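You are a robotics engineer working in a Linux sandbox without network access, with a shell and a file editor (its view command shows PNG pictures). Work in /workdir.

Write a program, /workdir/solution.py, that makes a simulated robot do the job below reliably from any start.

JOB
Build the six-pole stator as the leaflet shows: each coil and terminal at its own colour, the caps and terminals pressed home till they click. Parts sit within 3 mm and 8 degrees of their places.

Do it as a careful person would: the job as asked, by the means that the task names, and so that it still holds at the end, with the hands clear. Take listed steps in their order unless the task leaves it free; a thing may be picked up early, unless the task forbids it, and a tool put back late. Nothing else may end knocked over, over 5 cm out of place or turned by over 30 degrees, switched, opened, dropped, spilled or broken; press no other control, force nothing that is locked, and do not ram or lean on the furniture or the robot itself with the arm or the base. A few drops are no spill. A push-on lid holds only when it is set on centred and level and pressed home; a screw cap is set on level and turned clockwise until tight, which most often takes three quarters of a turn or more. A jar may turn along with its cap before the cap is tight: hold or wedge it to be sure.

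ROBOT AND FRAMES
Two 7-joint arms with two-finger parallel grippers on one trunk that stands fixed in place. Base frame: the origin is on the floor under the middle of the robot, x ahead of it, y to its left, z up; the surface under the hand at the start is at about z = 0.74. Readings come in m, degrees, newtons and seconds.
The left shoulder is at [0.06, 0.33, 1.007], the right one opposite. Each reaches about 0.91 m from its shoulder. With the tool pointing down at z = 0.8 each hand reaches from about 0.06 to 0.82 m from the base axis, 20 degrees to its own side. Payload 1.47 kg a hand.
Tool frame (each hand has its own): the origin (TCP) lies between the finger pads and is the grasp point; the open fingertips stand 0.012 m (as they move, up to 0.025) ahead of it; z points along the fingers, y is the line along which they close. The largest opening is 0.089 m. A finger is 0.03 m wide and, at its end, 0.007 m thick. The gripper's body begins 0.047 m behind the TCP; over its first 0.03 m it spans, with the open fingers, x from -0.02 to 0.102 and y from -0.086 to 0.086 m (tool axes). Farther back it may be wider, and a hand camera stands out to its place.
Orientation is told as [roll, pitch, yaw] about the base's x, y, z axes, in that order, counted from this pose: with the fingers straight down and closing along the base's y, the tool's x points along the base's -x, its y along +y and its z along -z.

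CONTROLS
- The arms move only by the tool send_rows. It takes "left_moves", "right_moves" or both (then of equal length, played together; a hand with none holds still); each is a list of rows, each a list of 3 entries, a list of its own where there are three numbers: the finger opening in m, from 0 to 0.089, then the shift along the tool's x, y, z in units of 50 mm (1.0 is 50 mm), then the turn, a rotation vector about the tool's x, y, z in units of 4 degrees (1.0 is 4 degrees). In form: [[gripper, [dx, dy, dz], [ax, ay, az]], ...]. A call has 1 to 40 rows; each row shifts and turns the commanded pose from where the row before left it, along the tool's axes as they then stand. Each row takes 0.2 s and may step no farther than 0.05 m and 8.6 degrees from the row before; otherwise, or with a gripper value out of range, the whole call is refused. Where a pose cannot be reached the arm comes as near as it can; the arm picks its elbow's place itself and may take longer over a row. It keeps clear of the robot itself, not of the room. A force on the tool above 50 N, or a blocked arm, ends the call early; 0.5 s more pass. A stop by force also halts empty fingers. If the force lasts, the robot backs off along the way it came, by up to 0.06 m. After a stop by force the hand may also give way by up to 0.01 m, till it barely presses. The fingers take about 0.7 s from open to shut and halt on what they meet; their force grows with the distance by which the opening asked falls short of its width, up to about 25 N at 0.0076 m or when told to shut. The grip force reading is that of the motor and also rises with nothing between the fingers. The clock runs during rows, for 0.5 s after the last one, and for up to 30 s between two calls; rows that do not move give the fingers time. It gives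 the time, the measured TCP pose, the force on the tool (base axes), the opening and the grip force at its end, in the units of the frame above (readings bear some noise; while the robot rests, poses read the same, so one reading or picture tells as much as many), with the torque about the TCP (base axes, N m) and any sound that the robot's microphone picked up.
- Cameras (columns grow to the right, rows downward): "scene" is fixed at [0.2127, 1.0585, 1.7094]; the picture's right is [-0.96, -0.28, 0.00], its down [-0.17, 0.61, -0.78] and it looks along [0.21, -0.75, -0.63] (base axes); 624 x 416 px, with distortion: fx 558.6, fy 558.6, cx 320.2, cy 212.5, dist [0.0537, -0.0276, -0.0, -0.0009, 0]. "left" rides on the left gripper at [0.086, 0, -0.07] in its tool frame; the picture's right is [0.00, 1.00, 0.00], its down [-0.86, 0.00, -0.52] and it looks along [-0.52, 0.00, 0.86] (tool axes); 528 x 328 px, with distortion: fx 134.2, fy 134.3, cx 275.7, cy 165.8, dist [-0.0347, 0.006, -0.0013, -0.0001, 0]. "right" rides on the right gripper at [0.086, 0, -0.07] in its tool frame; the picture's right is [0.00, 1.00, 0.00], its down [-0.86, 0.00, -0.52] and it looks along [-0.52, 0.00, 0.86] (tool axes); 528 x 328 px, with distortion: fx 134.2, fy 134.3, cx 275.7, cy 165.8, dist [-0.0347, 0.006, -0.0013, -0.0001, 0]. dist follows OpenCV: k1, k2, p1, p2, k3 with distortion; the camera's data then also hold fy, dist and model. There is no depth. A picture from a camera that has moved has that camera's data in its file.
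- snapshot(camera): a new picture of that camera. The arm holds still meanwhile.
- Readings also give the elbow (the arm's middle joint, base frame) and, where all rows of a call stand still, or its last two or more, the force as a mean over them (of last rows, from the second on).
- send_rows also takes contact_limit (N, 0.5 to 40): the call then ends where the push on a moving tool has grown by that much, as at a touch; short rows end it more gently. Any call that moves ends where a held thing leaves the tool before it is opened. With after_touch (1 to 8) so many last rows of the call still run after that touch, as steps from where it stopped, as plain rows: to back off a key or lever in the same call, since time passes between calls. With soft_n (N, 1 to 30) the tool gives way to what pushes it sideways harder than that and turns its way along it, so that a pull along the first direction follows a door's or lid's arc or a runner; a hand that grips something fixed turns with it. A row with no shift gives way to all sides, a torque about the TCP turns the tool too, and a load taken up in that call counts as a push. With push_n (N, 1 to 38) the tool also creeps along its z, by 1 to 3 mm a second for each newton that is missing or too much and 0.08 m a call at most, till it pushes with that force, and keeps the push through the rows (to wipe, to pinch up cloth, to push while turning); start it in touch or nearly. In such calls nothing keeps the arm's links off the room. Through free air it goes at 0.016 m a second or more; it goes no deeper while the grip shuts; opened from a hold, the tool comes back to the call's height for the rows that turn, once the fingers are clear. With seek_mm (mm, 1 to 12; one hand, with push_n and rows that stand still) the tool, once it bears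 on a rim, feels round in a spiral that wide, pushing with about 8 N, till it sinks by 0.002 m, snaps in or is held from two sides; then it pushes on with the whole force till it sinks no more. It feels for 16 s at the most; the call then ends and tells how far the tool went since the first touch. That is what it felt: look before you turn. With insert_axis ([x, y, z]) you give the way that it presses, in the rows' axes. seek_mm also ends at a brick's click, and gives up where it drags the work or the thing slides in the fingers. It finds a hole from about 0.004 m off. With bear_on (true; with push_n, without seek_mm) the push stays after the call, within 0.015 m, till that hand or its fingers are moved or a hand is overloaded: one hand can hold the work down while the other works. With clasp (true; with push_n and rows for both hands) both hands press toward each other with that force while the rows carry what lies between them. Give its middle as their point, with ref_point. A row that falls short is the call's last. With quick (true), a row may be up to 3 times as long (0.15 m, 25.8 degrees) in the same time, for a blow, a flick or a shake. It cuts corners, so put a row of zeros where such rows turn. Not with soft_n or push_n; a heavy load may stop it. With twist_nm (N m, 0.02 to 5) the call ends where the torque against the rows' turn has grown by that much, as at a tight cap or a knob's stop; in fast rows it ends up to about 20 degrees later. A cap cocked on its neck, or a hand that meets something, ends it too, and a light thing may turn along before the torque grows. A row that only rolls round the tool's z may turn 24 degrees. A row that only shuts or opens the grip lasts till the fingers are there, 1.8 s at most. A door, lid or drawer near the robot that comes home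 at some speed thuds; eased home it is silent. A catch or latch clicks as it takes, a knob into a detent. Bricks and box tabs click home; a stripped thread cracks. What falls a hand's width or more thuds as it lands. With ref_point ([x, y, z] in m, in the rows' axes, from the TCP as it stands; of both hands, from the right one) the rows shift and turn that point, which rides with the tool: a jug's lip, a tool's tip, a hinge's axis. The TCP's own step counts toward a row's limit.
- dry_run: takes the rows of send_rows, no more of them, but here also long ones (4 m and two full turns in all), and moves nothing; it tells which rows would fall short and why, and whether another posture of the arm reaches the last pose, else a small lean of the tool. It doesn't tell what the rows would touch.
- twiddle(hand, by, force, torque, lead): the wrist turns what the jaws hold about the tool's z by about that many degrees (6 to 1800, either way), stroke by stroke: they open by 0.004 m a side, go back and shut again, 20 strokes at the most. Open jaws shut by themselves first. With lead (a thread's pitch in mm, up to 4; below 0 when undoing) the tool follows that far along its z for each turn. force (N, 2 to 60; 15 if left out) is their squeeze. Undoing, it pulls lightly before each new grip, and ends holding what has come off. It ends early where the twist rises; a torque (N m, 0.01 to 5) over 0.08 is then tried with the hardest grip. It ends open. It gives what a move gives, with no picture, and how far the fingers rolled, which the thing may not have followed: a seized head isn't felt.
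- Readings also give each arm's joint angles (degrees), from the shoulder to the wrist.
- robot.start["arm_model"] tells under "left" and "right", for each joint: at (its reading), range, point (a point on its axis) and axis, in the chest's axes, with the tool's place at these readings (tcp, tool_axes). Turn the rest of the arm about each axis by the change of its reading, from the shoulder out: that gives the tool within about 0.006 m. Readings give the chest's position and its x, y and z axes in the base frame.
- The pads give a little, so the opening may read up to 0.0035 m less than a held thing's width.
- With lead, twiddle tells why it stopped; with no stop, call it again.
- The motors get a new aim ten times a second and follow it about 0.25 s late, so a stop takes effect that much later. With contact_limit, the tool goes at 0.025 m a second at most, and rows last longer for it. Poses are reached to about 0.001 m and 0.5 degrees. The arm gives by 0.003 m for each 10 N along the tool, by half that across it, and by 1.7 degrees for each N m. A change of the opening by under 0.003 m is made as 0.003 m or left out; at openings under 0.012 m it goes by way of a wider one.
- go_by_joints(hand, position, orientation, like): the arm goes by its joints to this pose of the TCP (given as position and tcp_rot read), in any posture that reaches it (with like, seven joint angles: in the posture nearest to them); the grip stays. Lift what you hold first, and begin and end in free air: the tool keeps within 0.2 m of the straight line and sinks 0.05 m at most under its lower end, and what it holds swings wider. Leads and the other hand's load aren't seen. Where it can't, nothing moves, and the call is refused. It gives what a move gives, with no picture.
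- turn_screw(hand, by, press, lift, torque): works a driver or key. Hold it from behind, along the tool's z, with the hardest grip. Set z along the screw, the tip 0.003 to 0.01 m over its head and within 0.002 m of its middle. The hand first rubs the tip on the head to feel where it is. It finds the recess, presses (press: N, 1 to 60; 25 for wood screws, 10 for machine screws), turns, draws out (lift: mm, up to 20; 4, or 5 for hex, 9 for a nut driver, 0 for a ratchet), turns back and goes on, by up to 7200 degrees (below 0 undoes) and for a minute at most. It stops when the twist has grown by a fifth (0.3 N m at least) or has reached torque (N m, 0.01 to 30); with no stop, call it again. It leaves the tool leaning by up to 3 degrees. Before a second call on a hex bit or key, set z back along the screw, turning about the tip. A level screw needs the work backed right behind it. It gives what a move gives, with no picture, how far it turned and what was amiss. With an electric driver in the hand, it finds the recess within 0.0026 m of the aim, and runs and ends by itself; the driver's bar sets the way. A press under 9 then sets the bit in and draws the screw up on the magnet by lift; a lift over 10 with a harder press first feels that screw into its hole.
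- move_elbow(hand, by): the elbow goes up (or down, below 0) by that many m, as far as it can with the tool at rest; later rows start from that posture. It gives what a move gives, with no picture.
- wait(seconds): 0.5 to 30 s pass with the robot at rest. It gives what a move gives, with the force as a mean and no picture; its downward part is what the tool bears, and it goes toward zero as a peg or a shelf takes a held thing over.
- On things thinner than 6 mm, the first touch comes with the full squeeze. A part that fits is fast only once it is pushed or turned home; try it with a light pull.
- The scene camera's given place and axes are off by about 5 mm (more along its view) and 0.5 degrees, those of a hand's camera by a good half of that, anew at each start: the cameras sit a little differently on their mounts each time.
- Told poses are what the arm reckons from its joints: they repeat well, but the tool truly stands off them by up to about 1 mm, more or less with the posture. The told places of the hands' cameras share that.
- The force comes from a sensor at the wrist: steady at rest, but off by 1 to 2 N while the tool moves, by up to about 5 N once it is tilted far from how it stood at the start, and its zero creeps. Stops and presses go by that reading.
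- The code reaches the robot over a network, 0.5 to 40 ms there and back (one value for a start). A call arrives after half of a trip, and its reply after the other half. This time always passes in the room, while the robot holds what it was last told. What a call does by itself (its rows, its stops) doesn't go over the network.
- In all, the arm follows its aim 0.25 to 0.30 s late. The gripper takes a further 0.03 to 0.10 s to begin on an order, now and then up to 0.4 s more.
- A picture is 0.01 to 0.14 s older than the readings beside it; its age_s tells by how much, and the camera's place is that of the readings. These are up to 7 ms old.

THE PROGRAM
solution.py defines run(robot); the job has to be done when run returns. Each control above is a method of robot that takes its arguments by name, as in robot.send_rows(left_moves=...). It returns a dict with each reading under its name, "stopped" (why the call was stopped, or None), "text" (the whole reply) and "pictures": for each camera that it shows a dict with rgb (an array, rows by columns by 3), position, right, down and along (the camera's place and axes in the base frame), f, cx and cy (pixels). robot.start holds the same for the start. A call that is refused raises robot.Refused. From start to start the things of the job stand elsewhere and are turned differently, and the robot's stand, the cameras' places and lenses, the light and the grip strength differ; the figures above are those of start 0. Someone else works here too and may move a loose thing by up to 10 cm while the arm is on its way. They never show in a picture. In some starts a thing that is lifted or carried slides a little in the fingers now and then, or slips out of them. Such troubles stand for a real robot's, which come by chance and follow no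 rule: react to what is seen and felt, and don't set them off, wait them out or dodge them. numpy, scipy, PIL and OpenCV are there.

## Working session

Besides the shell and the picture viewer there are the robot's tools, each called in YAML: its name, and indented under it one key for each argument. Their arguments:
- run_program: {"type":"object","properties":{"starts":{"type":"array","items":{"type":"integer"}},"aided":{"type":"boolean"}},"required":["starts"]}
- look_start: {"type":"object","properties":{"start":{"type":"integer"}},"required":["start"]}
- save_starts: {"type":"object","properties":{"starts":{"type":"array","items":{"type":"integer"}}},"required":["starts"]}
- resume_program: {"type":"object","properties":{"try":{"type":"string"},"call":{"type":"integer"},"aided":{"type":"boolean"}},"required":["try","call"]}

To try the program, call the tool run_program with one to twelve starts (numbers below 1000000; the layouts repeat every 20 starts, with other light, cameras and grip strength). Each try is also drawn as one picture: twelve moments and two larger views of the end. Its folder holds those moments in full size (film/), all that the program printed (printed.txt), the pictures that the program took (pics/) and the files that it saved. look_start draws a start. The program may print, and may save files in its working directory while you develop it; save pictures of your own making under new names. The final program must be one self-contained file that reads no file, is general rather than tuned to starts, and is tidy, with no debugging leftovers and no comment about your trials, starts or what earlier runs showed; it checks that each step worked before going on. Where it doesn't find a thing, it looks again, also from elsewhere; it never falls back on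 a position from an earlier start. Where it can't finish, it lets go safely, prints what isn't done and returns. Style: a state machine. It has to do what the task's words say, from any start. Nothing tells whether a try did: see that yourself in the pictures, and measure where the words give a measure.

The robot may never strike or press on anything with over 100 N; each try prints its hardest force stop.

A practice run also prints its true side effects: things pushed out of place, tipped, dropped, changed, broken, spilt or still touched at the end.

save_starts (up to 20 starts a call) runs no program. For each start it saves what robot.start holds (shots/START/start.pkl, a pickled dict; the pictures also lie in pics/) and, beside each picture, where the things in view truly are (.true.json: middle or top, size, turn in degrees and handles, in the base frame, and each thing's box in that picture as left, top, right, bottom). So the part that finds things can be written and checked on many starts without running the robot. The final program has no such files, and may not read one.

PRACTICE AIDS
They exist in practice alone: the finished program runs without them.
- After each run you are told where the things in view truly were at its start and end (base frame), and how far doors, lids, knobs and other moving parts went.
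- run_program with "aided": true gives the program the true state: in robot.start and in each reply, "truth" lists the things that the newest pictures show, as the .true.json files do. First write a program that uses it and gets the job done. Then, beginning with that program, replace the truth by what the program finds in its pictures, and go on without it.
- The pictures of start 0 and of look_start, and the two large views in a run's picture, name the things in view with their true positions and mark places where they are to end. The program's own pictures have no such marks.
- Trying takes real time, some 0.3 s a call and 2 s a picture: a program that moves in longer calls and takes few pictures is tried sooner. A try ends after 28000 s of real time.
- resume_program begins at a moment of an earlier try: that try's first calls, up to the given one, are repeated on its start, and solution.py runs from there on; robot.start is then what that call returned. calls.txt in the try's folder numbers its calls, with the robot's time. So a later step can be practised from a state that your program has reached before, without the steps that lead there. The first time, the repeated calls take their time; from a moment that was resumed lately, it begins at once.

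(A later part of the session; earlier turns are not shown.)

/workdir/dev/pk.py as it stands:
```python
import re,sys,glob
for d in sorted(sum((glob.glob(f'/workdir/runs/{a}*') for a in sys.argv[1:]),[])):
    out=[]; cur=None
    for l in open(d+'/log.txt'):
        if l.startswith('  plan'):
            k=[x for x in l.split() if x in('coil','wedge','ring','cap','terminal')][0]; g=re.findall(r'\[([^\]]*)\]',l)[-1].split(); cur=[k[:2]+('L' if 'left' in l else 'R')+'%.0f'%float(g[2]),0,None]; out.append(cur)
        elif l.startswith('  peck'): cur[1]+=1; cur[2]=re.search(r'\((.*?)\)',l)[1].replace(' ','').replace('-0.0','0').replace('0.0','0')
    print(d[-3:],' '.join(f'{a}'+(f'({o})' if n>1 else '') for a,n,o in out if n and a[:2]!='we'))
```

run_program:
  starts: [132,133,134,135,136,137,138,139,143,145,147,148]
  aided: true

```text
start 132: the program ran to its end; ended at 1239 s after 680 calls; force stops 0; side effects: none; picture: runs/020_start132/film.png
truly, at the start (base frame, m): yellow-topped pole coil middle [0.34, 0.142, 0.774], turned 22.0 degrees; green-topped pole coil middle [0.364, 0.23, 0.774], turned -42.0 degrees; red-topped pole coil middle [0.273, 0.333, 0.774], turned 26.0 degrees; yellow-topped pole coil middle [0.511, 0.113, 0.774], turned 135.0 degrees; green-topped pole coil middle [0.256, 0.095, 0.774], turned 67.0 degrees; red-topped pole coil middle [0.338, 0.305, 0.774], turned -76.0 degrees; cream pole wedge middle [0.563, -0.03, 0.774], turned -153.0 degrees; cream pole wedge middle [0.512, 0.297, 0.774], turned 97.0 degrees; cream pole wedge middle [0.529, 0.236, 0.774], turned 123.0 degrees; cream pole wedge middle [0.239, 0.192, 0.774], turned -2.0 degrees; cream pole wedge middle [0.483, 0.341, 0.774], turned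 -19.0 degrees; cream pole wedge middle [0.575, 0.148, 0.774], turned -119.0 degrees; black connection ring middle [0.513, -0.214, 0.747], turned -85.0 degrees; white push cap middle [0.257, -0.346, 0.747], turned 171.0 degrees; white push cap middle [0.355, -0.42, 0.747], turned 26.0 degrees; white push cap middle [0.4, -0.296, 0.747], turned -80.0 degrees
truly, at the end (base frame, m): yellow-topped pole coil middle [0.42, 0.018, 0.78], turned 90.0 degrees; green-topped pole coil middle [0.461, -0.054, 0.78], turned -30.0 degrees; red-topped pole coil middle [0.378, -0.054, 0.78], turned -150.0 degrees; yellow-topped pole coil middle [0.42, -0.078, 0.78], turned -90.0 degrees; green-topped pole coil middle [0.378, -0.005, 0.78], turned 150.0 degrees; red-topped pole coil middle [0.462, -0.006, 0.78], turned 30.0 degrees; cream pole wedge middle [0.472, -0.031, 0.78], turned 0.0 degrees; cream pole wedge middle [0.395, -0.074, 0.78], turned -120.0 degrees; cream pole wedge middle [0.367, -0.03, 0.78], turned 180.0 degrees; cream pole wedge middle [0.394, 0.016, 0.78], turned 120.0 degrees; cream pole wedge middle [0.446, -0.074, 0.78], turned -60.0 degrees; cream pole wedge middle [0.447, 0.015, 0.78], turned 60.0 degrees; black connection ring middle [0.431, -0.03, 0.821], turned -90.0 degrees; white push cap middle [0.392, 0.04, 0.831], turned -35.0 degrees; white push cap middle [0.496, -0.03, 0.831], turned 135.0 degrees; white push cap middle [0.392, -0.101, 0.831], turned -18.0 degrees
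Done.

start 133: the program ran to its end; ended at 1146 s after 619 calls; force stops 0; side effects: none; picture: runs/020_start133/film.png
truly, at the start (base frame, m): yellow-topped pole coil middle [0.306, -0.012, 0.774], turned -32.0 degrees; green-topped pole coil middle [0.495, 0.195, 0.774], turned 124.0 degrees; red-topped pole coil middle [0.436, 0.364, 0.774], turned -164.0 degrees; yellow-topped pole coil middle [0.474, 0.122, 0.774], turned 98.0 degrees; green-topped pole coil middle [0.413, 0.212, 0.774], turned -102.0 degrees; red-topped pole coil middle [0.599, 0.27, 0.774], turned 61.0 degrees; cream pole wedge middle [0.669, 0.27, 0.774], turned 142.0 degrees; cream pole wedge middle [0.617, -0.03, 0.774], turned -63.0 degrees; cream pole wedge middle [0.375, 0.093, 0.774], turned -17.0 degrees; cream pole wedge middle [0.36, -0.002, 0.774], turned -162.0 degrees; cream pole wedge middle [0.463, 0.284, 0.774], turned -125.0 degrees; cream pole wedge middle [0.293, 0.185, 0.774], turned 164.0 degrees; black connection ring middle [0.557, -0.245, 0.747], turned 107.0 degrees; white push cap middle [0.478, -0.45, 0.747], turned 147.0 degrees; white push cap middle [0.391, -0.35, 0.747], turned -26.0 degrees; white push cap middle [0.439, -0.304, 0.747], turned -95.0 degrees
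truly, at the end (base frame, m): yellow-topped pole coil middle [0.47, -0.079, 0.78], turned -90.0 degrees; green-topped pole coil middle [0.513, -0.054, 0.78], turned -30.0 degrees; red-topped pole coil middle [0.428, -0.055, 0.78], turned -150.0 degrees; yellow-topped pole coil middle [0.47, 0.019, 0.78], turned 90.0 degrees; green-topped pole coil middle [0.428, -0.006, 0.78], turned 150.0 degrees; red-topped pole coil middle [0.512, -0.006, 0.78], turned 30.0 degrees; cream pole wedge middle [0.496, -0.074, 0.78], turned -60.0 degrees; cream pole wedge middle [0.495, 0.015, 0.78], turned 59.0 degrees; cream pole wedge middle [0.444, 0.015, 0.78], turned 120.0 degrees; cream pole wedge middle [0.521, -0.03, 0.78], turned 0.0 degrees; cream pole wedge middle [0.444, -0.075, 0.78], turned -120.0 degrees; cream pole wedge middle [0.418, -0.03, 0.78], turned -180.0 degrees; black connection ring middle [0.481, -0.031, 0.821], turned -90.0 degrees; white push cap middle [0.442, -0.101, 0.831], turned 33.0 degrees; white push cap middle [0.442, 0.04, 0.831], turned 95.0 degrees; white push cap middle [0.546, -0.03, 0.831], turned -78.0 degrees
Done.

start 134: the program ran to its end; ended at 1287 s after 708 calls; force stops 0; side effects: none; picture: runs/020_start134/film.png
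truly, at the start (base frame, m): yellow-topped pole coil middle [0.27, 0.126, 0.774], turned 23.0 degrees; green-topped pole coil middle [0.512, 0.313, 0.774], turned 98.0 degrees; red-topped pole coil middle [0.282, 0.428, 0.774], turned 103.0 degrees; yellow-topped pole coil middle [0.456, 0.198, 0.774], turned -1.0 degrees; green-topped pole coil middle [0.262, 0.195, 0.774], turned -110.0 degrees; red-topped pole coil middle [0.326, 0.337, 0.774], turned 6.0 degrees; cream pole wedge middle [0.505, -0.045, 0.774], turned 70.0 degrees; cream pole wedge middle [0.403, 0.326, 0.774], turned 65.0 degrees; cream pole wedge middle [0.31, 0.499, 0.774], turned -98.0 degrees; cream pole wedge middle [0.559, 0.428, 0.774], turned -122.0 degrees; cream pole wedge middle [0.269, 0.323, 0.774], turned 22.0 degrees; cream pole wedge middle [0.461, 0.423, 0.774], turned -32.0 degrees; black connection ring middle [0.431, -0.167, 0.747], turned 9.0 degrees; white push cap middle [0.49, -0.365, 0.747], turned 110.0 degrees; white push cap middle [0.353, -0.304, 0.747], turned 43.0 degrees; white push cap middle [0.549, -0.307, 0.747], turned 45.0 degrees
truly, at the end (base frame, m): yellow-topped pole coil middle [0.42, 0.118, 0.78], turned 90.0 degrees; green-topped pole coil middle [0.378, 0.094, 0.78], turned 149.0 degrees; red-topped pole coil middle [0.378, 0.045, 0.78], turned -150.0 degrees; yellow-topped pole coil middle [0.419, 0.021, 0.78], turned -89.0 degrees; green-topped pole coil middle [0.462, 0.045, 0.78], turned -30.0 degrees; red-topped pole coil middle [0.462, 0.094, 0.78], turned 30.0 degrees; cream pole wedge middle [0.472, 0.069, 0.78], turned 0.0 degrees; cream pole wedge middle [0.394, 0.115, 0.78], turned 120.0 degrees; cream pole wedge middle [0.394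, 0.024, 0.78], turned -120.0 degrees; cream pole wedge middle [0.368, 0.07, 0.78], turned -180.0 degrees; cream pole wedge middle [0.446, 0.115, 0.78], turned 62.0 degrees; black connection ring middle [0.431, 0.069, 0.821], turned -90.0 degrees; white push cap middle [0.392, 0.14, 0.831], turned -24.0 degrees; white push cap middle [0.496, 0.07, 0.831], turned 126.0 degrees; white push cap middle [0.392, -0.001, 0.831], turned -55.0 degrees; yellow phase terminal middle [0.374, 0.096, 0.835], turned -29.0 degrees
Done.

start 135: the program ran to its end; ended at 1455 s after 771 calls; force stops 0; side effects: none; picture: runs/020_start135/film.png
truly, at the start (base frame, m): yellow-topped pole coil middle [0.414, 0.011, 0.774], turned -84.0 degrees; green-topped pole coil middle [0.556, 0.172, 0.774], turned 95.0 degrees; red-topped pole coil middle [0.454, 0.198, 0.774], turned 157.0 degrees; yellow-topped pole coil middle [0.596, 0.08, 0.774], turned 151.0 degrees; green-topped pole coil middle [0.48, 0.135, 0.774], turned 162.0 degrees; red-topped pole coil middle [0.598, 0.255, 0.774], turned -155.0 degrees; cream pole wedge middle [0.454, 0.063, 0.774], turned 161.0 degrees; cream pole wedge middle [0.662, 0.204, 0.774], turned -59.0 degrees; cream pole wedge middle [0.682, 0.118, 0.774], turned 24.0 degrees; cream pole wedge middle [0.733, 0.052, 0.774], turned -30.0 degrees; cream pole wedge middle [0.791, 0.369, 0.774], turned 39.0 degrees; cream pole wedge middle [0.529, 0.077, 0.774], turned 148.0 degrees; black connection ring middle [0.705, -0.284, 0.747], turned 93.0 degrees; white push cap middle [0.643, -0.466, 0.747], turned -53.0 degrees; white push cap middle [0.541, -0.45, 0.747], turned -12.0 degrees; white push cap middle [0.58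, -0.396, 0.747], turned -127.0 degrees
truly, at the end (base frame, m): yellow-topped pole coil middle [0.571, -0.031, 0.78], turned 91.0 degrees; green-topped pole coil middle [0.529, -0.056, 0.78], turned 150.0 degrees; red-topped pole coil middle [0.529, -0.104, 0.78], turned -151.0 degrees; yellow-topped pole coil middle [0.57, -0.129, 0.78], turned -90.0 degrees; green-topped pole coil middle [0.612, -0.104, 0.78], turned -30.0 degrees; cream pole wedge middle [0.597, -0.035, 0.78], turned 60.0 degrees; cream pole wedge middle [0.517, -0.08, 0.78], turned 180.0 degrees; cream pole wedge middle [0.545, -0.036, 0.78], turned 118.0 degrees; cream pole wedge middle [0.596, -0.125, 0.78], turned -60.0 degrees; cream pole wedge middle [0.544, -0.125, 0.78], turned -118.0 degrees; black connection ring middle [0.58, -0.08, 0.821], turned -90.0 degrees; white push cap middle [0.542, -0.15, 0.831], turned -2.0 degrees; white push cap middle [0.542, -0.01, 0.831], turned 103.0 degrees
Done.

start 136: the program ran to its end; ended at 1134 s after 625 calls; force stops 0; side effects: none; picture: runs/020_start136/film.png
truly, at the start (base frame, m): yellow-topped pole coil middle [0.375, 0.053, 0.774], turned -136.0 degrees; green-topped pole coil middle [0.44, 0.171, 0.774], turned -114.0 degrees; red-topped pole coil middle [0.359, 0.27, 0.774], turned 13.0 degrees; yellow-topped pole coil middle [0.507, 0.183, 0.774], turned 174.0 degrees; green-topped pole coil middle [0.432, 0.262, 0.774], turned -123.0 degrees; red-topped pole coil middle [0.467, 0.353, 0.774], turned 67.0 degrees; cream pole wedge middle [0.346, -0.086, 0.774], turned 97.0 degrees; cream pole wedge middle [0.467, 0.436, 0.774], turned -173.0 degrees; cream pole wedge middle [0.542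, 0.296, 0.774], turned 137.0 degrees; cream pole wedge middle [0.617, 0.228, 0.774], turned 179.0 degrees; cream pole wedge middle [0.479, 0.108, 0.774], turned -20.0 degrees; cream pole wedge middle [0.412, 0.329, 0.774], turned -7.0 degrees; black connection ring middle [0.618, -0.232, 0.747], turned -71.0 degrees; white push cap middle [0.435, -0.372, 0.747], turned 159.0 degrees; white push cap middle [0.496, -0.331, 0.747], turned -55.0 degrees; white push cap middle [0.812, -0.231, 0.747], turned -40.0 degrees
truly, at the end (base frame, m): yellow-topped pole coil middle [0.52, 0.018, 0.78], turned 91.0 degrees; green-topped pole coil middle [0.562, -0.054, 0.78], turned -31.0 degrees; red-topped pole coil middle [0.562, -0.005, 0.78], turned 30.0 degrees; yellow-topped pole coil middle [0.52, -0.078, 0.78], turned -91.0 degrees; green-topped pole coil middle [0.478, -0.005, 0.78], turned 150.0 degrees; red-topped pole coil middle [0.478, -0.054, 0.78], turned -150.0 degrees; cream pole wedge middle [0.546, 0.015, 0.78], turned 60.0 degrees; cream pole wedge middle [0.546, -0.074, 0.78], turned -61.0 degrees; cream pole wedge middle [0.495, 0.015, 0.78], turned 121.0 degrees; cream pole wedge middle [0.494, -0.076, 0.78], turned -120.0 degrees; cream pole wedge middle [0.572, -0.03, 0.78], turned -3.0 degrees; cream pole wedge middle [0.469, -0.03, 0.78], turned -179.0 degrees; black connection ring middle [0.53, -0.03, 0.821], turned -90.0 degrees; white push cap middle [0.596, -0.03, 0.831], turned -168.0 degrees; white push cap middle [0.492, 0.04, 0.831], turned 98.0 degrees; white push cap middle [0.492, -0.101, 0.831], turned 13.0 degrees
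Done.

start 137: the program ran to its end; ended at 1307 s after 671 calls; force stops 0; side effects: none; picture: runs/020_start137/film.png
truly, at the start (base frame, m): yellow-topped pole coil middle [0.28, 0.407, 0.774], turned 13.0 degrees; green-topped pole coil middle [0.462, 0.345, 0.774], turned -59.0 degrees; red-topped pole coil middle [0.284, 0.506, 0.774], turned -159.0 degrees; yellow-topped pole coil middle [0.476, 0.28, 0.774], turned 175.0 degrees; green-topped pole coil middle [0.346, 0.256, 0.774], turned 178.0 degrees; red-topped pole coil middle [0.41, 0.492, 0.774], turned -168.0 degrees; cream pole wedge middle [0.506, 0.418, 0.774], turned -82.0 degrees; cream pole wedge middle [0.572, -0.072, 0.774], turned 151.0 degrees; cream pole wedge middle [0.273, 0.188, 0.774], turned 105.0 degrees; cream pole wedge middle [0.534, 0.319, 0.774], turned -158.0 degrees; cream pole wedge middle [0.615, 0.505, 0.774], turned -16.0 degrees; cream pole wedge middle [0.543, 0.259, 0.774], turned 5.0 degrees; black connection ring middle [0.457, -0.063, 0.747], turned -93.0 degrees; white push cap middle [0.414, -0.236, 0.747], turned -152.0 degrees; white push cap middle [0.501, -0.249, 0.747], turned 105.0 degrees; white push cap middle [0.659, -0.119, 0.747], turned 3.0 degrees
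truly, at the end (base frame, m): yellow-topped pole coil middle [0.42, 0.073, 0.78], turned -90.0 degrees; green-topped pole coil middle [0.378, 0.144, 0.78], turned 150.0 degrees; red-topped pole coil middle [0.378, 0.095, 0.78], turned -150.0 degrees; yellow-topped pole coil middle [0.42, 0.169, 0.78], turned 90.0 degrees; green-topped pole coil middle [0.461, 0.096, 0.78], turned -31.0 degrees; red-topped pole coil middle [0.462, 0.144, 0.78], turned 30.0 degrees; cream pole wedge middle [0.368, 0.119, 0.78], turned 180.0 degrees; cream pole wedge middle [0.445, 0.076, 0.78], turned -60.0 degrees; cream pole wedge middle [0.394, 0.165, 0.78], turned 121.0 degrees; cream pole wedge middle [0.394, 0.075, 0.78], turned -121.0 degrees; cream pole wedge middle [0.447, 0.165, 0.78], turned 59.0 degrees; black connection ring middle [0.431, 0.121, 0.821], turned -90.0 degrees; white push cap middle [0.496, 0.12, 0.831], turned 126.0 degrees; white push cap middle [0.392, 0.19, 0.831], turned -47.0 degrees; white push cap middle [0.392, 0.05, 0.831], turned -26.0 degrees; yellow phase terminal middle [0.374, 0.147, 0.835], turned 104.0 degrees
Done.

start 138: the program ran to its end; ended at 1363 s after 760 calls; force stops 0; side effects: none; picture: runs/020_start138/film.png
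truly, at the start (base frame, m): yellow-topped pole coil middle [0.438, 0.246, 0.774], turned 138.0 degrees; green-topped pole coil middle [0.538, 0.283, 0.774], turned -49.0 degrees; red-topped pole coil middle [0.339, 0.394, 0.774], turned 63.0 degrees; yellow-topped pole coil middle [0.514, 0.201, 0.774], turned 16.0 degrees; green-topped pole coil middle [0.37, 0.103, 0.774], turned 98.0 degrees; red-topped pole coil middle [0.512, 0.471, 0.774], turned -143.0 degrees; cream pole wedge middle [0.378, 0.32, 0.774], turned -43.0 degrees; cream pole wedge middle [0.447, 0.453, 0.774], turned 9.0 degrees; cream pole wedge middle [0.467, 0.358, 0.774], turned 96.0 degrees; cream pole wedge middle [0.618, 0.225, 0.774], turned 66.0 degrees; cream pole wedge middle [0.556, 0.4, 0.774], turned 44.0 degrees; cream pole wedge middle [0.641, 0.294, 0.774], turned -70.0 degrees; black connection ring middle [0.535, -0.136, 0.747], turned -59.0 degrees; white push cap middle [0.395, -0.333, 0.747], turned -103.0 degrees; white push cap middle [0.695, -0.281, 0.747], turned 19.0 degrees; white push cap middle [0.704, -0.236, 0.747], turned -148.0 degrees
truly, at the end (base frame, m): yellow-topped pole coil middle [0.52, 0.117, 0.78], turned 90.0 degrees; green-topped pole coil middle [0.478, 0.095, 0.78], turned 150.0 degrees; red-topped pole coil middle [0.561, 0.094, 0.78], turned 30.0 degrees; yellow-topped pole coil middle [0.521, 0.021, 0.78], turned -91.0 degrees; green-topped pole coil middle [0.562, 0.046, 0.78], turned -30.0 degrees; red-topped pole coil middle [0.477, 0.046, 0.78], turned -150.0 degrees; cream pole wedge middle [0.495, 0.114, 0.78], turned 120.0 degrees; cream pole wedge middle [0.547, 0.025, 0.78], turned -60.0 degrees; cream pole wedge middle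 [0.468, 0.071, 0.78], turned -180.0 degrees; cream pole wedge middle [0.494, 0.024, 0.78], turned -120.0 degrees; cream pole wedge middle [0.546, 0.114, 0.78], turned 60.0 degrees; black connection ring middle [0.531, 0.069, 0.821], turned -90.0 degrees; white push cap middle [0.492, 0.14, 0.831], turned -145.0 degrees; white push cap middle [0.596, 0.07, 0.831], turned 52.0 degrees; white push cap middle [0.492, -0.001, 0.831], turned 123.0 degrees; yellow phase terminal middle [0.474, 0.096, 0.835], turned 147.0 degrees
Done.

start 139: the program ran to its end; ended at 1521 s after 797 calls; force stops 0; side effects: none; picture: runs/020_start139/film.png
truly, at the start (base frame, m): yellow-topped pole coil middle [0.448, 0.226, 0.774], turned 58.0 degrees; green-topped pole coil middle [0.64, 0.22, 0.774], turned 126.0 degrees; red-topped pole coil middle [0.426, 0.296, 0.774], turned -19.0 degrees; yellow-topped pole coil middle [0.547, 0.197, 0.774], turned -42.0 degrees; green-topped pole coil middle [0.351, 0.217, 0.774], turned -44.0 degrees; red-topped pole coil middle [0.505, 0.401, 0.774], turned 88.0 degrees; cream pole wedge middle [0.535, 0.334, 0.774], turned -94.0 degrees; cream pole wedge middle [0.377, 0.384, 0.774], turned -27.0 degrees; cream pole wedge middle [0.653, 0.135, 0.774], turned -134.0 degrees; cream pole wedge middle [0.42, 0.507, 0.774], turned 23.0 degrees; cream pole wedge middle [0.607, 0.294, 0.774], turned -37.0 degrees; cream pole wedge middle [0.738, 0.338, 0.774], turned 125.0 degrees; black connection ring middle [0.564, -0.139, 0.747], turned -11.0 degrees; white push cap middle [0.582, -0.295, 0.747], turned -174.0 degrees; white push cap middle [0.448, -0.368, 0.747], turned 151.0 degrees; white push cap middle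 [0.675, -0.301, 0.747], turned 41.0 degrees
truly, at the end (base frame, m): yellow-topped pole coil middle [0.52, 0.119, 0.78], turned 90.0 degrees; green-topped pole coil middle [0.562, 0.046, 0.78], turned -30.0 degrees; red-topped pole coil middle [0.562, 0.094, 0.78], turned 30.0 degrees; yellow-topped pole coil middle [0.52, 0.022, 0.78], turned -90.0 degrees; green-topped pole coil middle [0.478, 0.094, 0.78], turned 150.0 degrees; red-topped pole coil middle [0.478, 0.046, 0.78], turned -150.0 degrees; cream pole wedge middle [0.493, 0.115, 0.78], turned 120.0 degrees; cream pole wedge middle [0.467, 0.07, 0.78], turned 180.0 degrees; cream pole wedge middle [0.546, 0.024, 0.78], turned -60.0 degrees; cream pole wedge middle [0.546, 0.116, 0.78], turned 60.0 degrees; cream pole wedge middle [0.494, 0.025, 0.78], turned -121.0 degrees; black connection ring middle [0.53, 0.07, 0.821], turned -90.0 degrees; white push cap middle [0.596, 0.07, 0.831], turned 168.0 degrees; white push cap middle [0.492, 0.14, 0.831], turned 167.0 degrees; white push cap middle [0.492, 0.0, 0.831], turned -65.0 degrees; yellow phase terminal middle [0.474, 0.097, 0.835], turned 105.0 degrees
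Done.

start 143: the program ran to its end; ended at 1289 s after 723 calls; force stops 0; side effects: none; picture: runs/020_start143/film.png
truly, at the start (base frame, m): yellow-topped pole coil middle [0.322, 0.113, 0.774], turned 103.0 degrees; green-topped pole coil middle [0.511, 0.16, 0.774], turned 164.0 degrees; red-topped pole coil middle [0.347, 0.355, 0.774], turned -40.0 degrees; yellow-topped pole coil middle [0.516, 0.089, 0.774], turned 85.0 degrees; green-topped pole coil middle [0.447, 0.139, 0.774], turned 158.0 degrees; red-topped pole coil middle [0.348, 0.27, 0.774], turned -46.0 degrees; cream pole wedge middle [0.312, 0.014, 0.774], turned -45.0 degrees; cream pole wedge middle [0.572, 0.258, 0.774], turned -10.0 degrees; cream pole wedge middle [0.627, -0.08, 0.774], turned 10.0 degrees; cream pole wedge middle [0.703, 0.381, 0.774], turned 145.0 degrees; cream pole wedge middle [0.52, 0.273, 0.774], turned -98.0 degrees; cream pole wedge middle [0.503, 0.389, 0.774], turned -9.0 degrees; black connection ring middle [0.542, -0.229, 0.747], turned 159.0 degrees; white push cap middle [0.52, -0.364, 0.747], turned 72.0 degrees; white push cap middle [0.414, -0.48, 0.747], turned 6.0 degrees; white push cap middle [0.59, -0.386, 0.747], turned 14.0 degrees
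truly, at the end (base frame, m): yellow-topped pole coil middle [0.47, -0.079, 0.78], turned -90.0 degrees; green-topped pole coil middle [0.512, -0.054, 0.78], turned -30.0 degrees; red-topped pole coil middle [0.428, -0.054, 0.78], turned -150.0 degrees; yellow-topped pole coil middle [0.47, 0.018, 0.78], turned 90.0 degrees; green-topped pole coil middle [0.428, -0.005, 0.78], turned 150.0 degrees; red-topped pole coil middle [0.511, -0.006, 0.78], turned 30.0 degrees; cream pole wedge middle [0.522, -0.03, 0.78], turned 0.0 degrees; cream pole wedge middle [0.496, 0.014, 0.78], turned 59.0 degrees; cream pole wedge middle [0.496, -0.074, 0.78], turned -60.0 degrees; cream pole wedge middle [0.444, -0.074, 0.78], turned -120.0 degrees; cream pole wedge middle [0.444, 0.016, 0.78], turned 120.0 degrees; cream pole wedge middle [0.418, -0.029, 0.78], turned -180.0 degrees; black connection ring middle [0.481, -0.03, 0.821], turned -90.0 degrees; white push cap middle [0.546, -0.03, 0.831], turned 99.0 degrees; white push cap middle [0.442, -0.1, 0.831], turned -119.0 degrees; white push cap middle [0.442, 0.04, 0.831], turned 130.0 degrees
Done.

start 145: the program ran to its end; ended at 1395 s after 793 calls; force stops 0; side effects: none; picture: runs/020_start145/film.png
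truly, at the start (base frame, m): yellow-topped pole coil middle [0.375, 0.177, 0.774], turned 175.0 degrees; green-topped pole coil middle [0.438, 0.263, 0.774], turned -2.0 degrees; red-topped pole coil middle [0.49, 0.321, 0.774], turned -177.0 degrees; yellow-topped pole coil middle [0.341, 0.099, 0.774], turned 0.0 degrees; green-topped pole coil middle [0.293, 0.292, 0.774], turned 7.0 degrees; red-topped pole coil middle [0.555, 0.328, 0.774], turned 147.0 degrees; cream pole wedge middle [0.583, 0.043, 0.774], turned -30.0 degrees; cream pole wedge middle [0.534, 0.157, 0.774], turned -164.0 degrees; cream pole wedge middle [0.289, -0.006, 0.774], turned -27.0 degrees; cream pole wedge middle [0.306, 0.444, 0.774], turned -65.0 degrees; cream pole wedge middle [0.372, 0.242, 0.774], turned -85.0 degrees; cream pole wedge middle [0.596, 0.125, 0.774], turned -67.0 degrees; black connection ring middle [0.52, -0.213, 0.747], turned -85.0 degrees; white push cap middle [0.408, -0.127, 0.747], turned -33.0 degrees; white push cap middle [0.395, -0.327, 0.747], turned -106.0 degrees; yellow phase terminal middle [0.289, -0.171, 0.747], turned 78.0 degrees
truly, at the end (base frame, m): yellow-topped pole coil middle [0.469, -0.028, 0.78], turned -88.0 degrees; green-topped pole coil middle [0.511, -0.004, 0.78], turned -30.0 degrees; red-topped pole coil middle [0.428, -0.005, 0.78], turned -150.0 degrees; green-topped pole coil middle [0.428, 0.044, 0.78], turned 150.0 degrees; red-topped pole coil middle [0.512, 0.044, 0.78], turned 30.0 degrees; cream pole wedge middle [0.418, 0.02, 0.78], turned -178.0 degrees; cream pole wedge middle [0.495, -0.024, 0.78], turned -60.0 degrees; cream pole wedge middle [0.444, -0.025, 0.78], turned -120.0 degrees; cream pole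 wedge middle [0.445, 0.065, 0.78], turned 121.0 degrees; black connection ring middle [0.48, 0.02, 0.821], turned -90.0 degrees; white push cap middle [0.546, 0.02, 0.831], turned -20.0 degrees; white push cap middle [0.442, 0.09, 0.831], turned 8.0 degrees; white push cap middle [0.442, -0.051, 0.831], turned 81.0 degrees; green phase terminal middle [0.416, 0.02, 0.835], turned 176.0 degrees; red phase terminal middle [0.424, -0.007, 0.835], turned -166.0 degrees; rear end shield middle [0.355, -0.88, 0.75], turned -95.0 degrees
Done.

start 147: the program ran to its end; ended at 1182 s after 650 calls; force stops 0; side effects: none; picture: runs/020_start147/film.png
truly, at the start (base frame, m): yellow-topped pole coil middle [0.249, 0.122, 0.774], turned 80.0 degrees; green-topped pole coil middle [0.473, 0.205, 0.774], turned -150.0 degrees; red-topped pole coil middle [0.422, 0.343, 0.774], turned 53.0 degrees; yellow-topped pole coil middle [0.419, 0.114, 0.774], turned -108.0 degrees; green-topped pole coil middle [0.282, 0.221, 0.774], turned 52.0 degrees; red-topped pole coil middle [0.537, 0.253, 0.774], turned 161.0 degrees; cream pole wedge middle [0.357, 0.141, 0.774], turned 55.0 degrees; cream pole wedge middle [0.259, -0.063, 0.774], turned -97.0 degrees; cream pole wedge middle [0.347, 0.332, 0.774], turned 138.0 degrees; cream pole wedge middle [0.27, 0.015, 0.774], turned -147.0 degrees; cream pole wedge middle [0.456, 0.416, 0.774], turned -161.0 degrees; cream pole wedge middle [0.275, 0.311, 0.774], turned -125.0 degrees; black connection ring middle [0.427, -0.276, 0.747], turned -86.0 degrees; white push cap middle [0.532, -0.279, 0.747], turned -63.0 degrees; white push cap middle [0.515, -0.427, 0.747], turned 77.0 degrees; white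 push cap middle [0.568, -0.258, 0.747], turned -33.0 degrees
truly, at the end (base frame, m): yellow-topped pole coil middle [0.42, 0.018, 0.78], turned 90.0 degrees; green-topped pole coil middle [0.378, -0.005, 0.78], turned 150.0 degrees; red-topped pole coil middle [0.462, -0.006, 0.78], turned 30.0 degrees; yellow-topped pole coil middle [0.42, -0.078, 0.78], turned -89.0 degrees; green-topped pole coil middle [0.462, -0.054, 0.78], turned -30.0 degrees; red-topped pole coil middle [0.378, -0.055, 0.78], turned -151.0 degrees; cream pole wedge middle [0.395, 0.016, 0.78], turned 120.0 degrees; cream pole wedge middle [0.446, 0.015, 0.78], turned 57.0 degrees; cream pole wedge middle [0.368, -0.03, 0.78], turned -180.0 degrees; cream pole wedge middle [0.471, -0.03, 0.78], turned 0.0 degrees; cream pole wedge middle [0.445, -0.075, 0.78], turned -58.0 degrees; cream pole wedge middle [0.394, -0.076, 0.78], turned -122.0 degrees; black connection ring middle [0.43, -0.03, 0.821], turned -90.0 degrees; white push cap middle [0.392, 0.04, 0.831], turned 53.0 degrees; white push cap middle [0.392, -0.101, 0.831], turned -26.0 degrees; white push cap middle [0.496, -0.03, 0.831], turned -18.0 degrees
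Done.

start 148: the program ran to its end; ended at 1192 s after 634 calls; force stops 0; side effects: none; picture: runs/020_start148/film.png
truly, at the start (base frame, m): yellow-topped pole coil middle [0.385, 0.15, 0.774], turned 172.0 degrees; green-topped pole coil middle [0.526, 0.171, 0.774], turned -24.0 degrees; red-topped pole coil middle [0.287, 0.321, 0.774], turned -125.0 degrees; yellow-topped pole coil middle [0.302, 0.028, 0.774], turned 180.0 degrees; green-topped pole coil middle [0.297, 0.092, 0.774], turned -79.0 degrees; red-topped pole coil middle [0.379, 0.214, 0.774], turned 99.0 degrees; cream pole wedge middle [0.468, 0.131, 0.774], turned 74.0 degrees; cream pole wedge middle [0.566, 0.072, 0.774], turned -22.0 degrees; cream pole wedge middle [0.52, 0.333, 0.774], turned -70.0 degrees; cream pole wedge middle [0.368, 0.284, 0.774], turned -117.0 degrees; cream pole wedge middle [0.544, -0.126, 0.774], turned 131.0 degrees; cream pole wedge middle [0.255, 0.391, 0.774], turned 175.0 degrees; black connection ring middle [0.44, -0.266, 0.747], turned -180.0 degrees; white push cap middle [0.25, -0.339, 0.747], turned -97.0 degrees; white push cap middle [0.512, -0.379, 0.747], turned 58.0 degrees; white push cap middle [0.568, -0.351, 0.747], turned 0.0 degrees
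truly, at the end (base frame, m): yellow-topped pole coil middle [0.42, -0.128, 0.78], turned -90.0 degrees; green-topped pole coil middle [0.462, -0.105, 0.78], turned -29.0 degrees; red-topped pole coil middle [0.377, -0.104, 0.78], turned -150.0 degrees; yellow-topped pole coil middle [0.42, -0.032, 0.78], turned 90.0 degrees; green-topped pole coil middle [0.378, -0.056, 0.78], turned 150.0 degrees; red-topped pole coil middle [0.461, -0.057, 0.78], turned 30.0 degrees; cream pole wedge middle [0.446, -0.035, 0.78], turned 60.0 degrees; cream pole wedge middle [0.472, -0.081, 0.78], turned 0.0 degrees; cream pole wedge middle [0.369, -0.08, 0.78], turned -180.0 degrees; cream pole wedge middle [0.393, -0.035, 0.78], turned 120.0 degrees; cream pole wedge middle [0.446, -0.125, 0.78], turned -62.0 degrees; cream pole wedge middle [0.393, -0.124, 0.78], turned -120.0 degrees; black connection ring middle [0.431, -0.08, 0.821], turned -90.0 degrees; white push cap middle [0.392, -0.151, 0.831], turned -31.0 degrees; white push cap middle [0.392, -0.01, 0.831], turned 159.0 degrees; white push cap middle [0.496, -0.08, 0.831], turned 120.0 degrees
Done.
```

```bash
cd /workdir; python3 dev/sm.py 020 2>&1 | cut -c1-220 | head -120; python3 dev/pk.py 020 2>&1 | tail -20
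```

```text
020_start132  j | coR j p36 p0 | coR p0 | coR p-1 | coL p34 p36 p34 p0 | coL p0 | coL p0 | weL p13 | weL j p13 | weL p14 | weL p13 | weL p14 | weL p14 | riR p0 | caR p5 p4 p6 p6 p1 P22 | caR p4 p5 p0 P22 | caR p1 P22 | t
020_start133  j | coR p0 | coR p0 | coL j j p0 | coL p0 | coL p36 p0 | coL p1 | weL p13 | weL p13 | weL p14 | weL j p13 | weL p13 | weL p13 | riR p17 p0 | caR p0 P22 | caR LET_ SEAR j | caR j p1 P22 | caR p0 P22 | teR j 
020_start134  j j | coL p0 | coL j p3 | coL p0 | coL p1 | coL p36 p34 p36 p0 | coL p0 | weL j p14 | weL DROP SEAR | weL p13 | weL p12 | weL p13 | weL p13 | weL p14 | riL p1 | caR p4 p5 p1 P30 | caR p5 p6 p5 p4 p6 p6 p8 p
020_start135  | coR SEAR | coL p0 | coR p0 | coR j p0 | coL p35 p35 p36 p0 | coL p36 p-1 | coL p36 p36 p36 p36 p36 p36 p35 p36 p36 p36 p36 p36 p36 p36 p36 p-1 | weL p13 | weL p14 | weL p13 | weL p14 | weL> j | weR p12 | 
020_start136  j | coR p0 | coL p0 | coL p1 | coL p0 | coL p0 | coL p0 | weL p14 | weL p14 | weL p14 | weL j p14 | weL p15 | weL p14 | riR p3 | caR DROP SEAR j | caR p0 P22 | caR j p1 P12 | caR j p5 p1 P30 | teR p1 P12 | 
020_start137  j j j | coL p34 p36 p0 | coL p0 | coL p34 p34 p0 | coL p0 | coL p33 p0 | coL p0 | weL p13 | weL p12 | weL p13 | weL p13 | weL p14 | weL p14 | riL p10 p16 p10 p0 | caR p1 P30 | caR p4 p0 P12 | caR p4 p6 p0 P
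020_start138  | coL j p0 | coL p0 | coL p36 p36 p0 | coL p0 | coL p36 p0 | coL p-1 | weL p14 | weL p14 | weL p15 | weL p14 | weL p14 | weL p14 | riL p0 | caR p1 P22 | caR p0 P22 | caR p0 P30 | teR> | teR j p13 p13 p13 p1
020_start139  j | coL p0 | coL SEAR j | coL j p0 | coL p0 | coL p0 | coL p37 p34 p37 p0 | coL p4 | weL p13 | weL p13 | weL DROP SEAR j j | weL p13 | weL p13 | weL j j p14 | weL p13 | riL DROP SEAR | riR p0 | caR p0 P30 |
020_start143  j | coR p0 | coR p0 | coR j p0 | coR p33 p0 | coL p34 p36 p36 p34 p36 p34 p36 p0 | coL p0 | weL p14 | weL p13 | weL p14 | weL p14 | weL j j p14 | weR p13 | riR p0 | caR p1 P30 | caR p6 p8 p5 p8 p5 p7 p5 p6 
020_start145  | coR p33 p0 | coL p0 | coL p41 p41 p41 p41 p41 p41 p41 p41 p41 p41 p41 p41 p41 p41 p41 p41 p41 p5 | coL p1 | coL p36 p36 p36 p0 | coL p37 p37 p37 p0 | weL p58 p14 | weL p13 | weL p14 | weL p14 | weL p13 | 
020_start147  j | coR p0 | coL j p36 p0 | coL DROP SEAR | coL p-1 | coL p0 | coL p0 | coL p0 | weL p13 | weL p14 | weL p14 | weL p12 | weL p14 | weL p13 j | riR p1 | caR p1 P22 | caR p1 P22 | caR p1 P30 | teR> j | teR p1
020_start148  j | coR p0 | coR p0 | coR p0 | coL p36 p0 | coL p0 | coL p0 | weL p14 | weL p14 | weL p13 | weL p14 | weR p13 | weL p13 | riR j p0 | caR p1 P30 | caR p1 P22 | caR p5 p5 p1 P22 | teR j SEAR j | teR> j | teR 
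132 coR90(0.7,0) coR-90 coR-30 coL150(-0.4,-0.8) coL-150 coL30 riR-146 caR98(-0.4,0.8) caR150(-1.5,0) caR-38 teR30 teR-30 teR-60(-1.5,0)
133 coR-90 coR90 coL150 coL-30 coL-150(0.7,0) coL-150 riR146(0.7,0) caR60 caR142 caR-112 teR30 teR-30 teR-60
134 coL90 coL-90 coL150 coL150 coL-150(-0.4,-0.8) coL30 riL34 caR-150(-1.5,0) caR-112(-2.6,0) caR-98(-1.5,0) teR15 teR-0 teR180
135 coL-90 coR90 coR150 coL150(-0.4,-0.8) coL-150(0.7,0) coL-150(-0.4,-1.6) riR-34 caR60(0.7,0) caR142 caR68(0.7,0) teR15 teR0 teR-60
136 coR90 coL90 coL150 coL150 coL-150 coL30 riR-146 caR60 caR-112 caR-8(0.7,0) teR15 teR-0 teR-30
137 coL90(-1.5,0) coL90 coL150(-1.5,0) coL150 coL-150(0.7,0) coL30 riL146(-0.4,-0.8) caR-112 caR90(0.7,0) caR-98(-1.5,0) teR15 teL-30 teL-60
138 coL90 coL-90 coL150(-1.5,0) coL150 coL-150(0.7,0) coL30 riL146 caR68 caR60 caR-98 teR15(0.7,1.6) teR60 teR-0(1.8,0) teL-60
139 coL90 coL-90 coL150 coL150 coL-150(-0.4,-0.8) coL30 riR-146 caR-0 caR-82 caR-98(-1.5,0) teR15 teL0(1.8,0) teL-60
143 coR-90 coR90 coR-30 coR150(0.7,0) coL-150(-1.5,-0.8) coL30 riR-34 caR60 caR142(-2.6,0.8) caR-112(-1.5,0) teR15 teR0 teR-60
145 coR-90(0.7,0) coL90 coL150(0.7,-1.6) coL150 coL-150(-0.4,-0.8) coL-150(-0.4,-0.8) riR146 caR-0 caR142 caR-112(0.7,1.6) caR-22(0.7,0) teR15 teL0 teR-30
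147 coR90 coL-90(0.7,0) coL-30 coL150 coL-150 coL-150 riR146 caR60 caR142 caR-82 teR12 teR-30 teR-60
148 coR-90 coR90 coR-30 coL150(0.7,0) coL-150 coL30 riR146 caR150 caR112 caR-112(-1.5,0) teR15 teR0 teR-150
```

View /workdir/runs/020_start145/film.png

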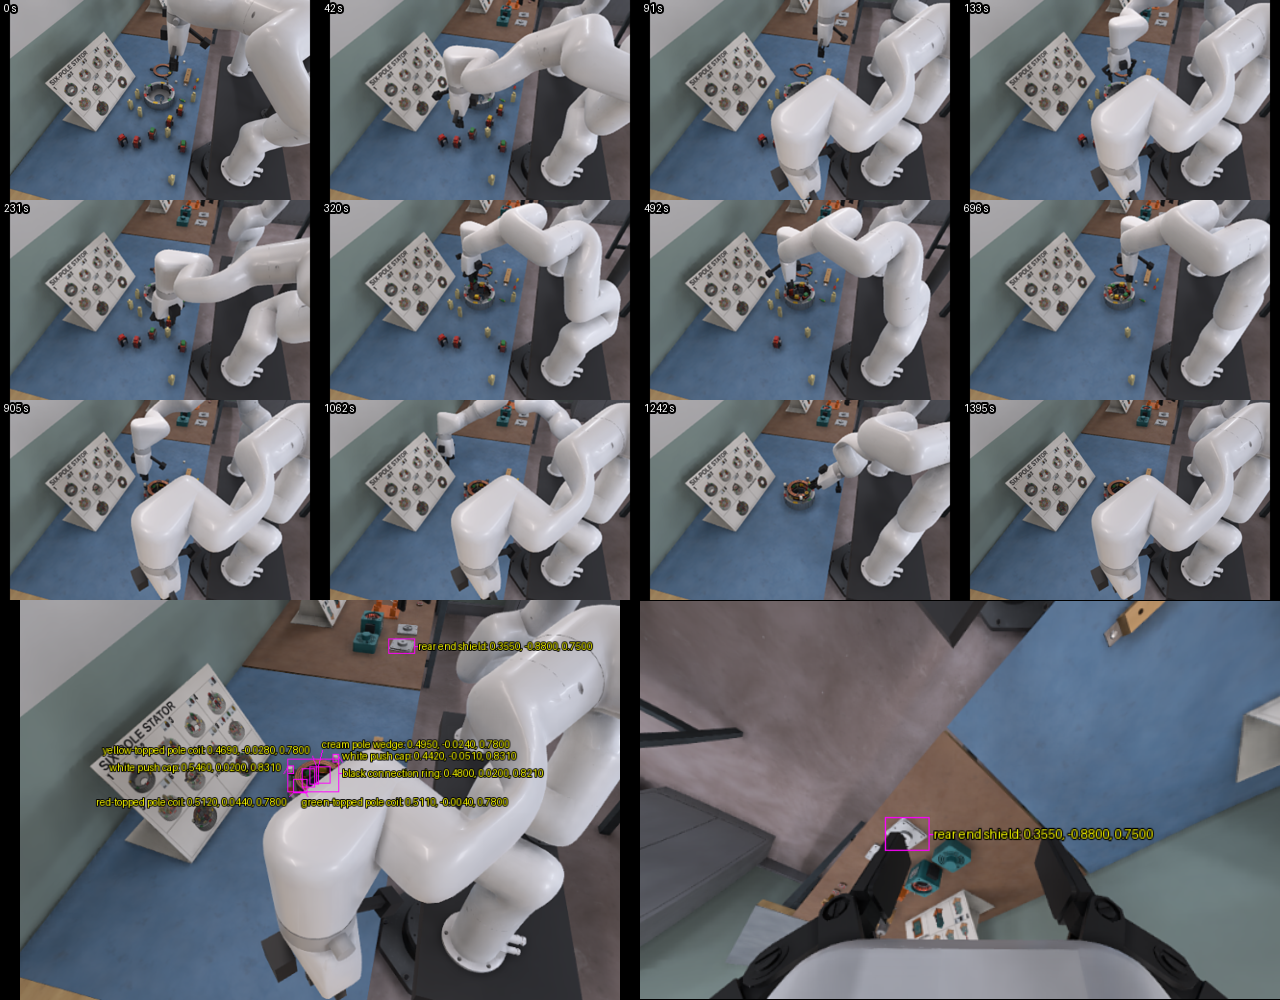

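```bash
cd /workdir; python3 dev/sm.py 020 2>&1 | sed 's/.*ri[LR]/ri/' | cut -c1-330; cat dev/lg.py
```

```text
ri p0 | caR p5 p4 p6 p6 p1 P22 | caR p4 p5 p0 P22 | caR p1 P22 | teR p3 P12 | teR> | teR j SEAR | teR p1 P22 | teR> | teR p10 p11 p1 P12 REPO
ri p17 p0 | caR p0 P22 | caR LET_ SEAR j | caR j p1 P22 | caR p0 P22 | teR j p1 P22 | teR p0 P22 | teR> | teR p1 P22 REPO
ri p1 | caR p4 p5 p1 P30 | caR p5 p6 p5 p4 p6 p6 p8 p5 p4 p7 p1 P22 | caR j p5 p5 p1 P22 | teR p2 P22 | teR> | teR | teR p2 P22 | teR> | teR j p1 P22 REPO
ri p0 | caR p5 p1 P30 | caR p1 P22 | caR p5 p1 P30 | teR> | teR p1 P22 | teR> | teR p0 P12 | teR p1 P22 REPO
ri p3 | caR DROP SEAR j | caR p0 P22 | caR j p1 P12 | caR j p5 p1 P30 | teR p1 P12 | teR> | teR p1 P22 | teR p0 P22 REPO
ri p10 p16 p10 p0 | caR p1 P30 | caR p4 p0 P12 | caR p4 p6 p0 P22 | teR p1 P22 | teR> j j | teL j p1 P22 | teL> j | teL | teL p0 P12 REPO
ri p0 | caR p1 P22 | caR p0 P22 | caR p0 P30 | teR> | teR j p13 p13 p13 p13 p13 p13 p13 p13 p13 p13 p13 p12 p12 p13 p13 p12 p13 p11 p13 PUT_ | teR p0 P12 | teR j p14 p14 p14 p14 p14 p12 p13 p14 p14 p3 P22 | teR> j | teL j | teL p1 P12 REPO
ri p0 | caR p0 P30 | caR p1 P22 | caR p4 p7 p0 P30 | teR> | teR DROP SEAR | teR> | teR j p2 P22 | teL p12 p12 p12 p12 p12 p11 p11 p12 p12 p2 P22 | teR> | teL j p1 P22 REPO
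ri p0 | caR p1 P30 | caR p6 p8 p5 p8 p5 p7 p5 p6 p4 p8 p5 p8 p7 p5 p1 P22 | caR p5 p6 p1 P22 | teR j p2 P22 | teR> j | teR | teR j p2 P12 | teR> | teR | teR p1 P12 REPO
ri p0 | caR j p0 P22 | caR p0 P12 | caR p13 p6 p13 p13 p13 p13 p5 p13 p13 p5 p12 p5 p5 p13 p12 p12 p12 p12 p12 PUT_ | caR | caR p4 p0 P22 | teR p1 P12 | teL p1 P22 | teR> | teR p2 P22 REPO
ri p1 | caR p1 P22 | caR p1 P22 | caR p1 P30 | teR> j | teR p1 P12 | teR> | teR p0 P22 | teR> | teR p1 P12 REPO
ri j p0 | caR p1 P30 | caR p1 P22 | caR p5 p5 p1 P22 | teR j SEAR j | teR> j | teR p2 P22 | teR j p2 j P22 | teR p0 P12 REPO
"""lg.py RUN [from_regex] [n] [-a]: compact log"""
import sys,re
a=[x for x in sys.argv[1:] if x!='-a']; full='-a' in sys.argv
L=open(f'/workdir/runs/{a[0]}/log.txt').read().split('\n'); on=len(a)<2; n=int(a[2]) if len(a)>2 else 80; out=[]; shots=''
for l in L:
    if not on and re.search(a[1],l): on=True
    if not on: continue
    l=re.sub(r'np\.float\d+\(([^)]*)\)',r'\1',l); l=re.sub(r'array\(([^)]*)\)',r'\1',l); l=re.sub(r'(\.\d\d)\d+',r'\1',l); l=re.sub(r'stops so far.*','',l); l=re.sub(r'stopped in row (\d+) \(\w+ hand\): the ',r'STOP\1 ',l)
    if re.match(r'   [a-z]',l) and 'gone' not in l or l.startswith('    p'): continue
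    m=re.match(r'   \[(\d+)\] shot (\d+)',l)
    if m: shots+=f'#{m[2]}@{m[1]} '; continue
    if not full and (re.match(r'   \[',l) and not re.search('heard|passed|left the|block',l) or re.match(r'STATE (grasp|carry|release|approach|check|choose|insert|align|press)',l)): continue
    l=re.sub(r'\s+',' ',l).replace('[ ','[').replace(',','').replace('force on the tool','').strip()
    out.append((shots+l)[:190]); shots=''
    if len(out)>=n: break
print('\n'.join(out))
```

```bash
cd /workdir; grep -n -E "peck|plan|held|base|check|seen" runs/020_start145/log.txt | sed -n 14,48p | cut -c1-200
```

```text
237:  peck (-0.4, 0.0) [0.6 0.8 0. ]
241:STATE check ('yellow coil', 270)
244:  base [-0.6 -0.7 -0. ] housing            470.1    19.3  -0.0 yaw    0.0 tilt   0.0
245:  check 0.6209677419354839 (np.float64(0.32153168257273396), np.float64(722.3297613720462)) [-0.2 -0.1  0.1] [ 0.1 -0.2 -0.1]
248:  plan green coil         437.2   262.2  -0.0 yaw   -2.6 tilt   0.0 left Step(kind='coil', colour='green', angle=330) cost 0.0 pick [ -0.    0.  177.4] goal [511.6  -3.6 746. ] [ -0.   -0.  149.9]
256:  seen green coil         436.9   261.7   0.0 yaw   -2.5 tilt   0.0 0.8076379066478077 (np.float64(0.48326641906058204), np.float64(1820.1093102647712)) [0.6 0.2]
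263:  held 0.8401639344262295 (np.float64(0.5118593426144772), np.float64(1402.216783775934)) (array([-0.5, -1.7, -0.9]), array([ 0.9, -0.1,  0.5]))
271:  base [-0.6 -0.9  0. ] housing            470.1    19.1   0.0 yaw   -0.1 tilt   0.0
278:  peck (-0.4, 0.0) [ 0.   0.  41.3]
284:  peck (0.7, 0.0) [-0.7 -0.3 41.1]
290:  peck (-1.5, 0.0) [ 0.3 -0.4 41.3]
296:  peck (-0.4, -0.8) [-0.4 -0.3 41.2]
300:  peck (-0.4, 0.8) [-2.   1.5 41.3]
305:  peck (0.7, -0.8) [-0.1  0.1 41.2]
309:  peck (0.7, 0.8) [-2.5  1.7 41.2]
315:  peck (-1.5, -0.8) [-0.4 -0.1 41. ]
321:  peck (-1.5, 0.8) [ 0.7 -0.2 41.1]
327:  peck (1.8, 0.0) [-0.7  0.4 41.2]
333:  peck (-2.6, 0.0) [-0.1 -0.6 41.2]
339:  peck (1.8, -0.8) [-0.4 -0.1 41. ]
345:  peck (1.8, 0.8) [-0.2  0.  40.8]
351:  peck (-2.6, -0.8) [-0.1 -0.2 40.9]
357:  peck (-2.6, 0.8) [ 0.6 -0.5 40.8]
362:  peck (-0.4, -1.6) [ 0.2 -1.1 40.8]
368:  peck (-0.4, 1.6) [ 0.5 -0.6 40.6]
374:  peck (0.7, -1.6) [-0.4  0.2  4.7]
378:STATE check ('green coil', 330)
381:  base [-0.7 -1.1 -0.3] housing            470.0    19.0  -0.3 yaw   -0.1 tilt   0.0
382:  check 0.5983935742971888 (np.float64(0.33860559657470507), np.float64(685.6926024159968)) [-0.2 -0.1  0.7] [-0.2 -0.4  0.5]
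385:  plan green coil         291.9   291.5  -0.0 yaw    7.3 tilt   0.0 left Step(kind='coil', colour='green', angle=150) cost 0.6 pick [-0.   0.   7.3] goal [429.9  43.7 746. ] [ -0.   -0.  149.9]
393:  seen green coil         291.5   291.6   0.0 yaw    7.4 tilt   0.0 0.7048611111111112 (np.float64(0.4956434450560314), np.float64(1794.6049175228873)) [0.4 0.1]
400:  held 0.6768802228412256 (np.float64(0.6050681956603305), np.float64(1410.6595606053659)) (array([-0.6, -1. , -0.7]), array([-0.4,  0.4,  0.2]))
407:  base [-0.5 -1.  -0.1] housing            470.2    19.1  -0.1 yaw   -0.1 tilt   0.0
414:  peck (-0.4, 0.0) [1.1 0.7 0.6]
418:STATE check ('green coil', 150)
```

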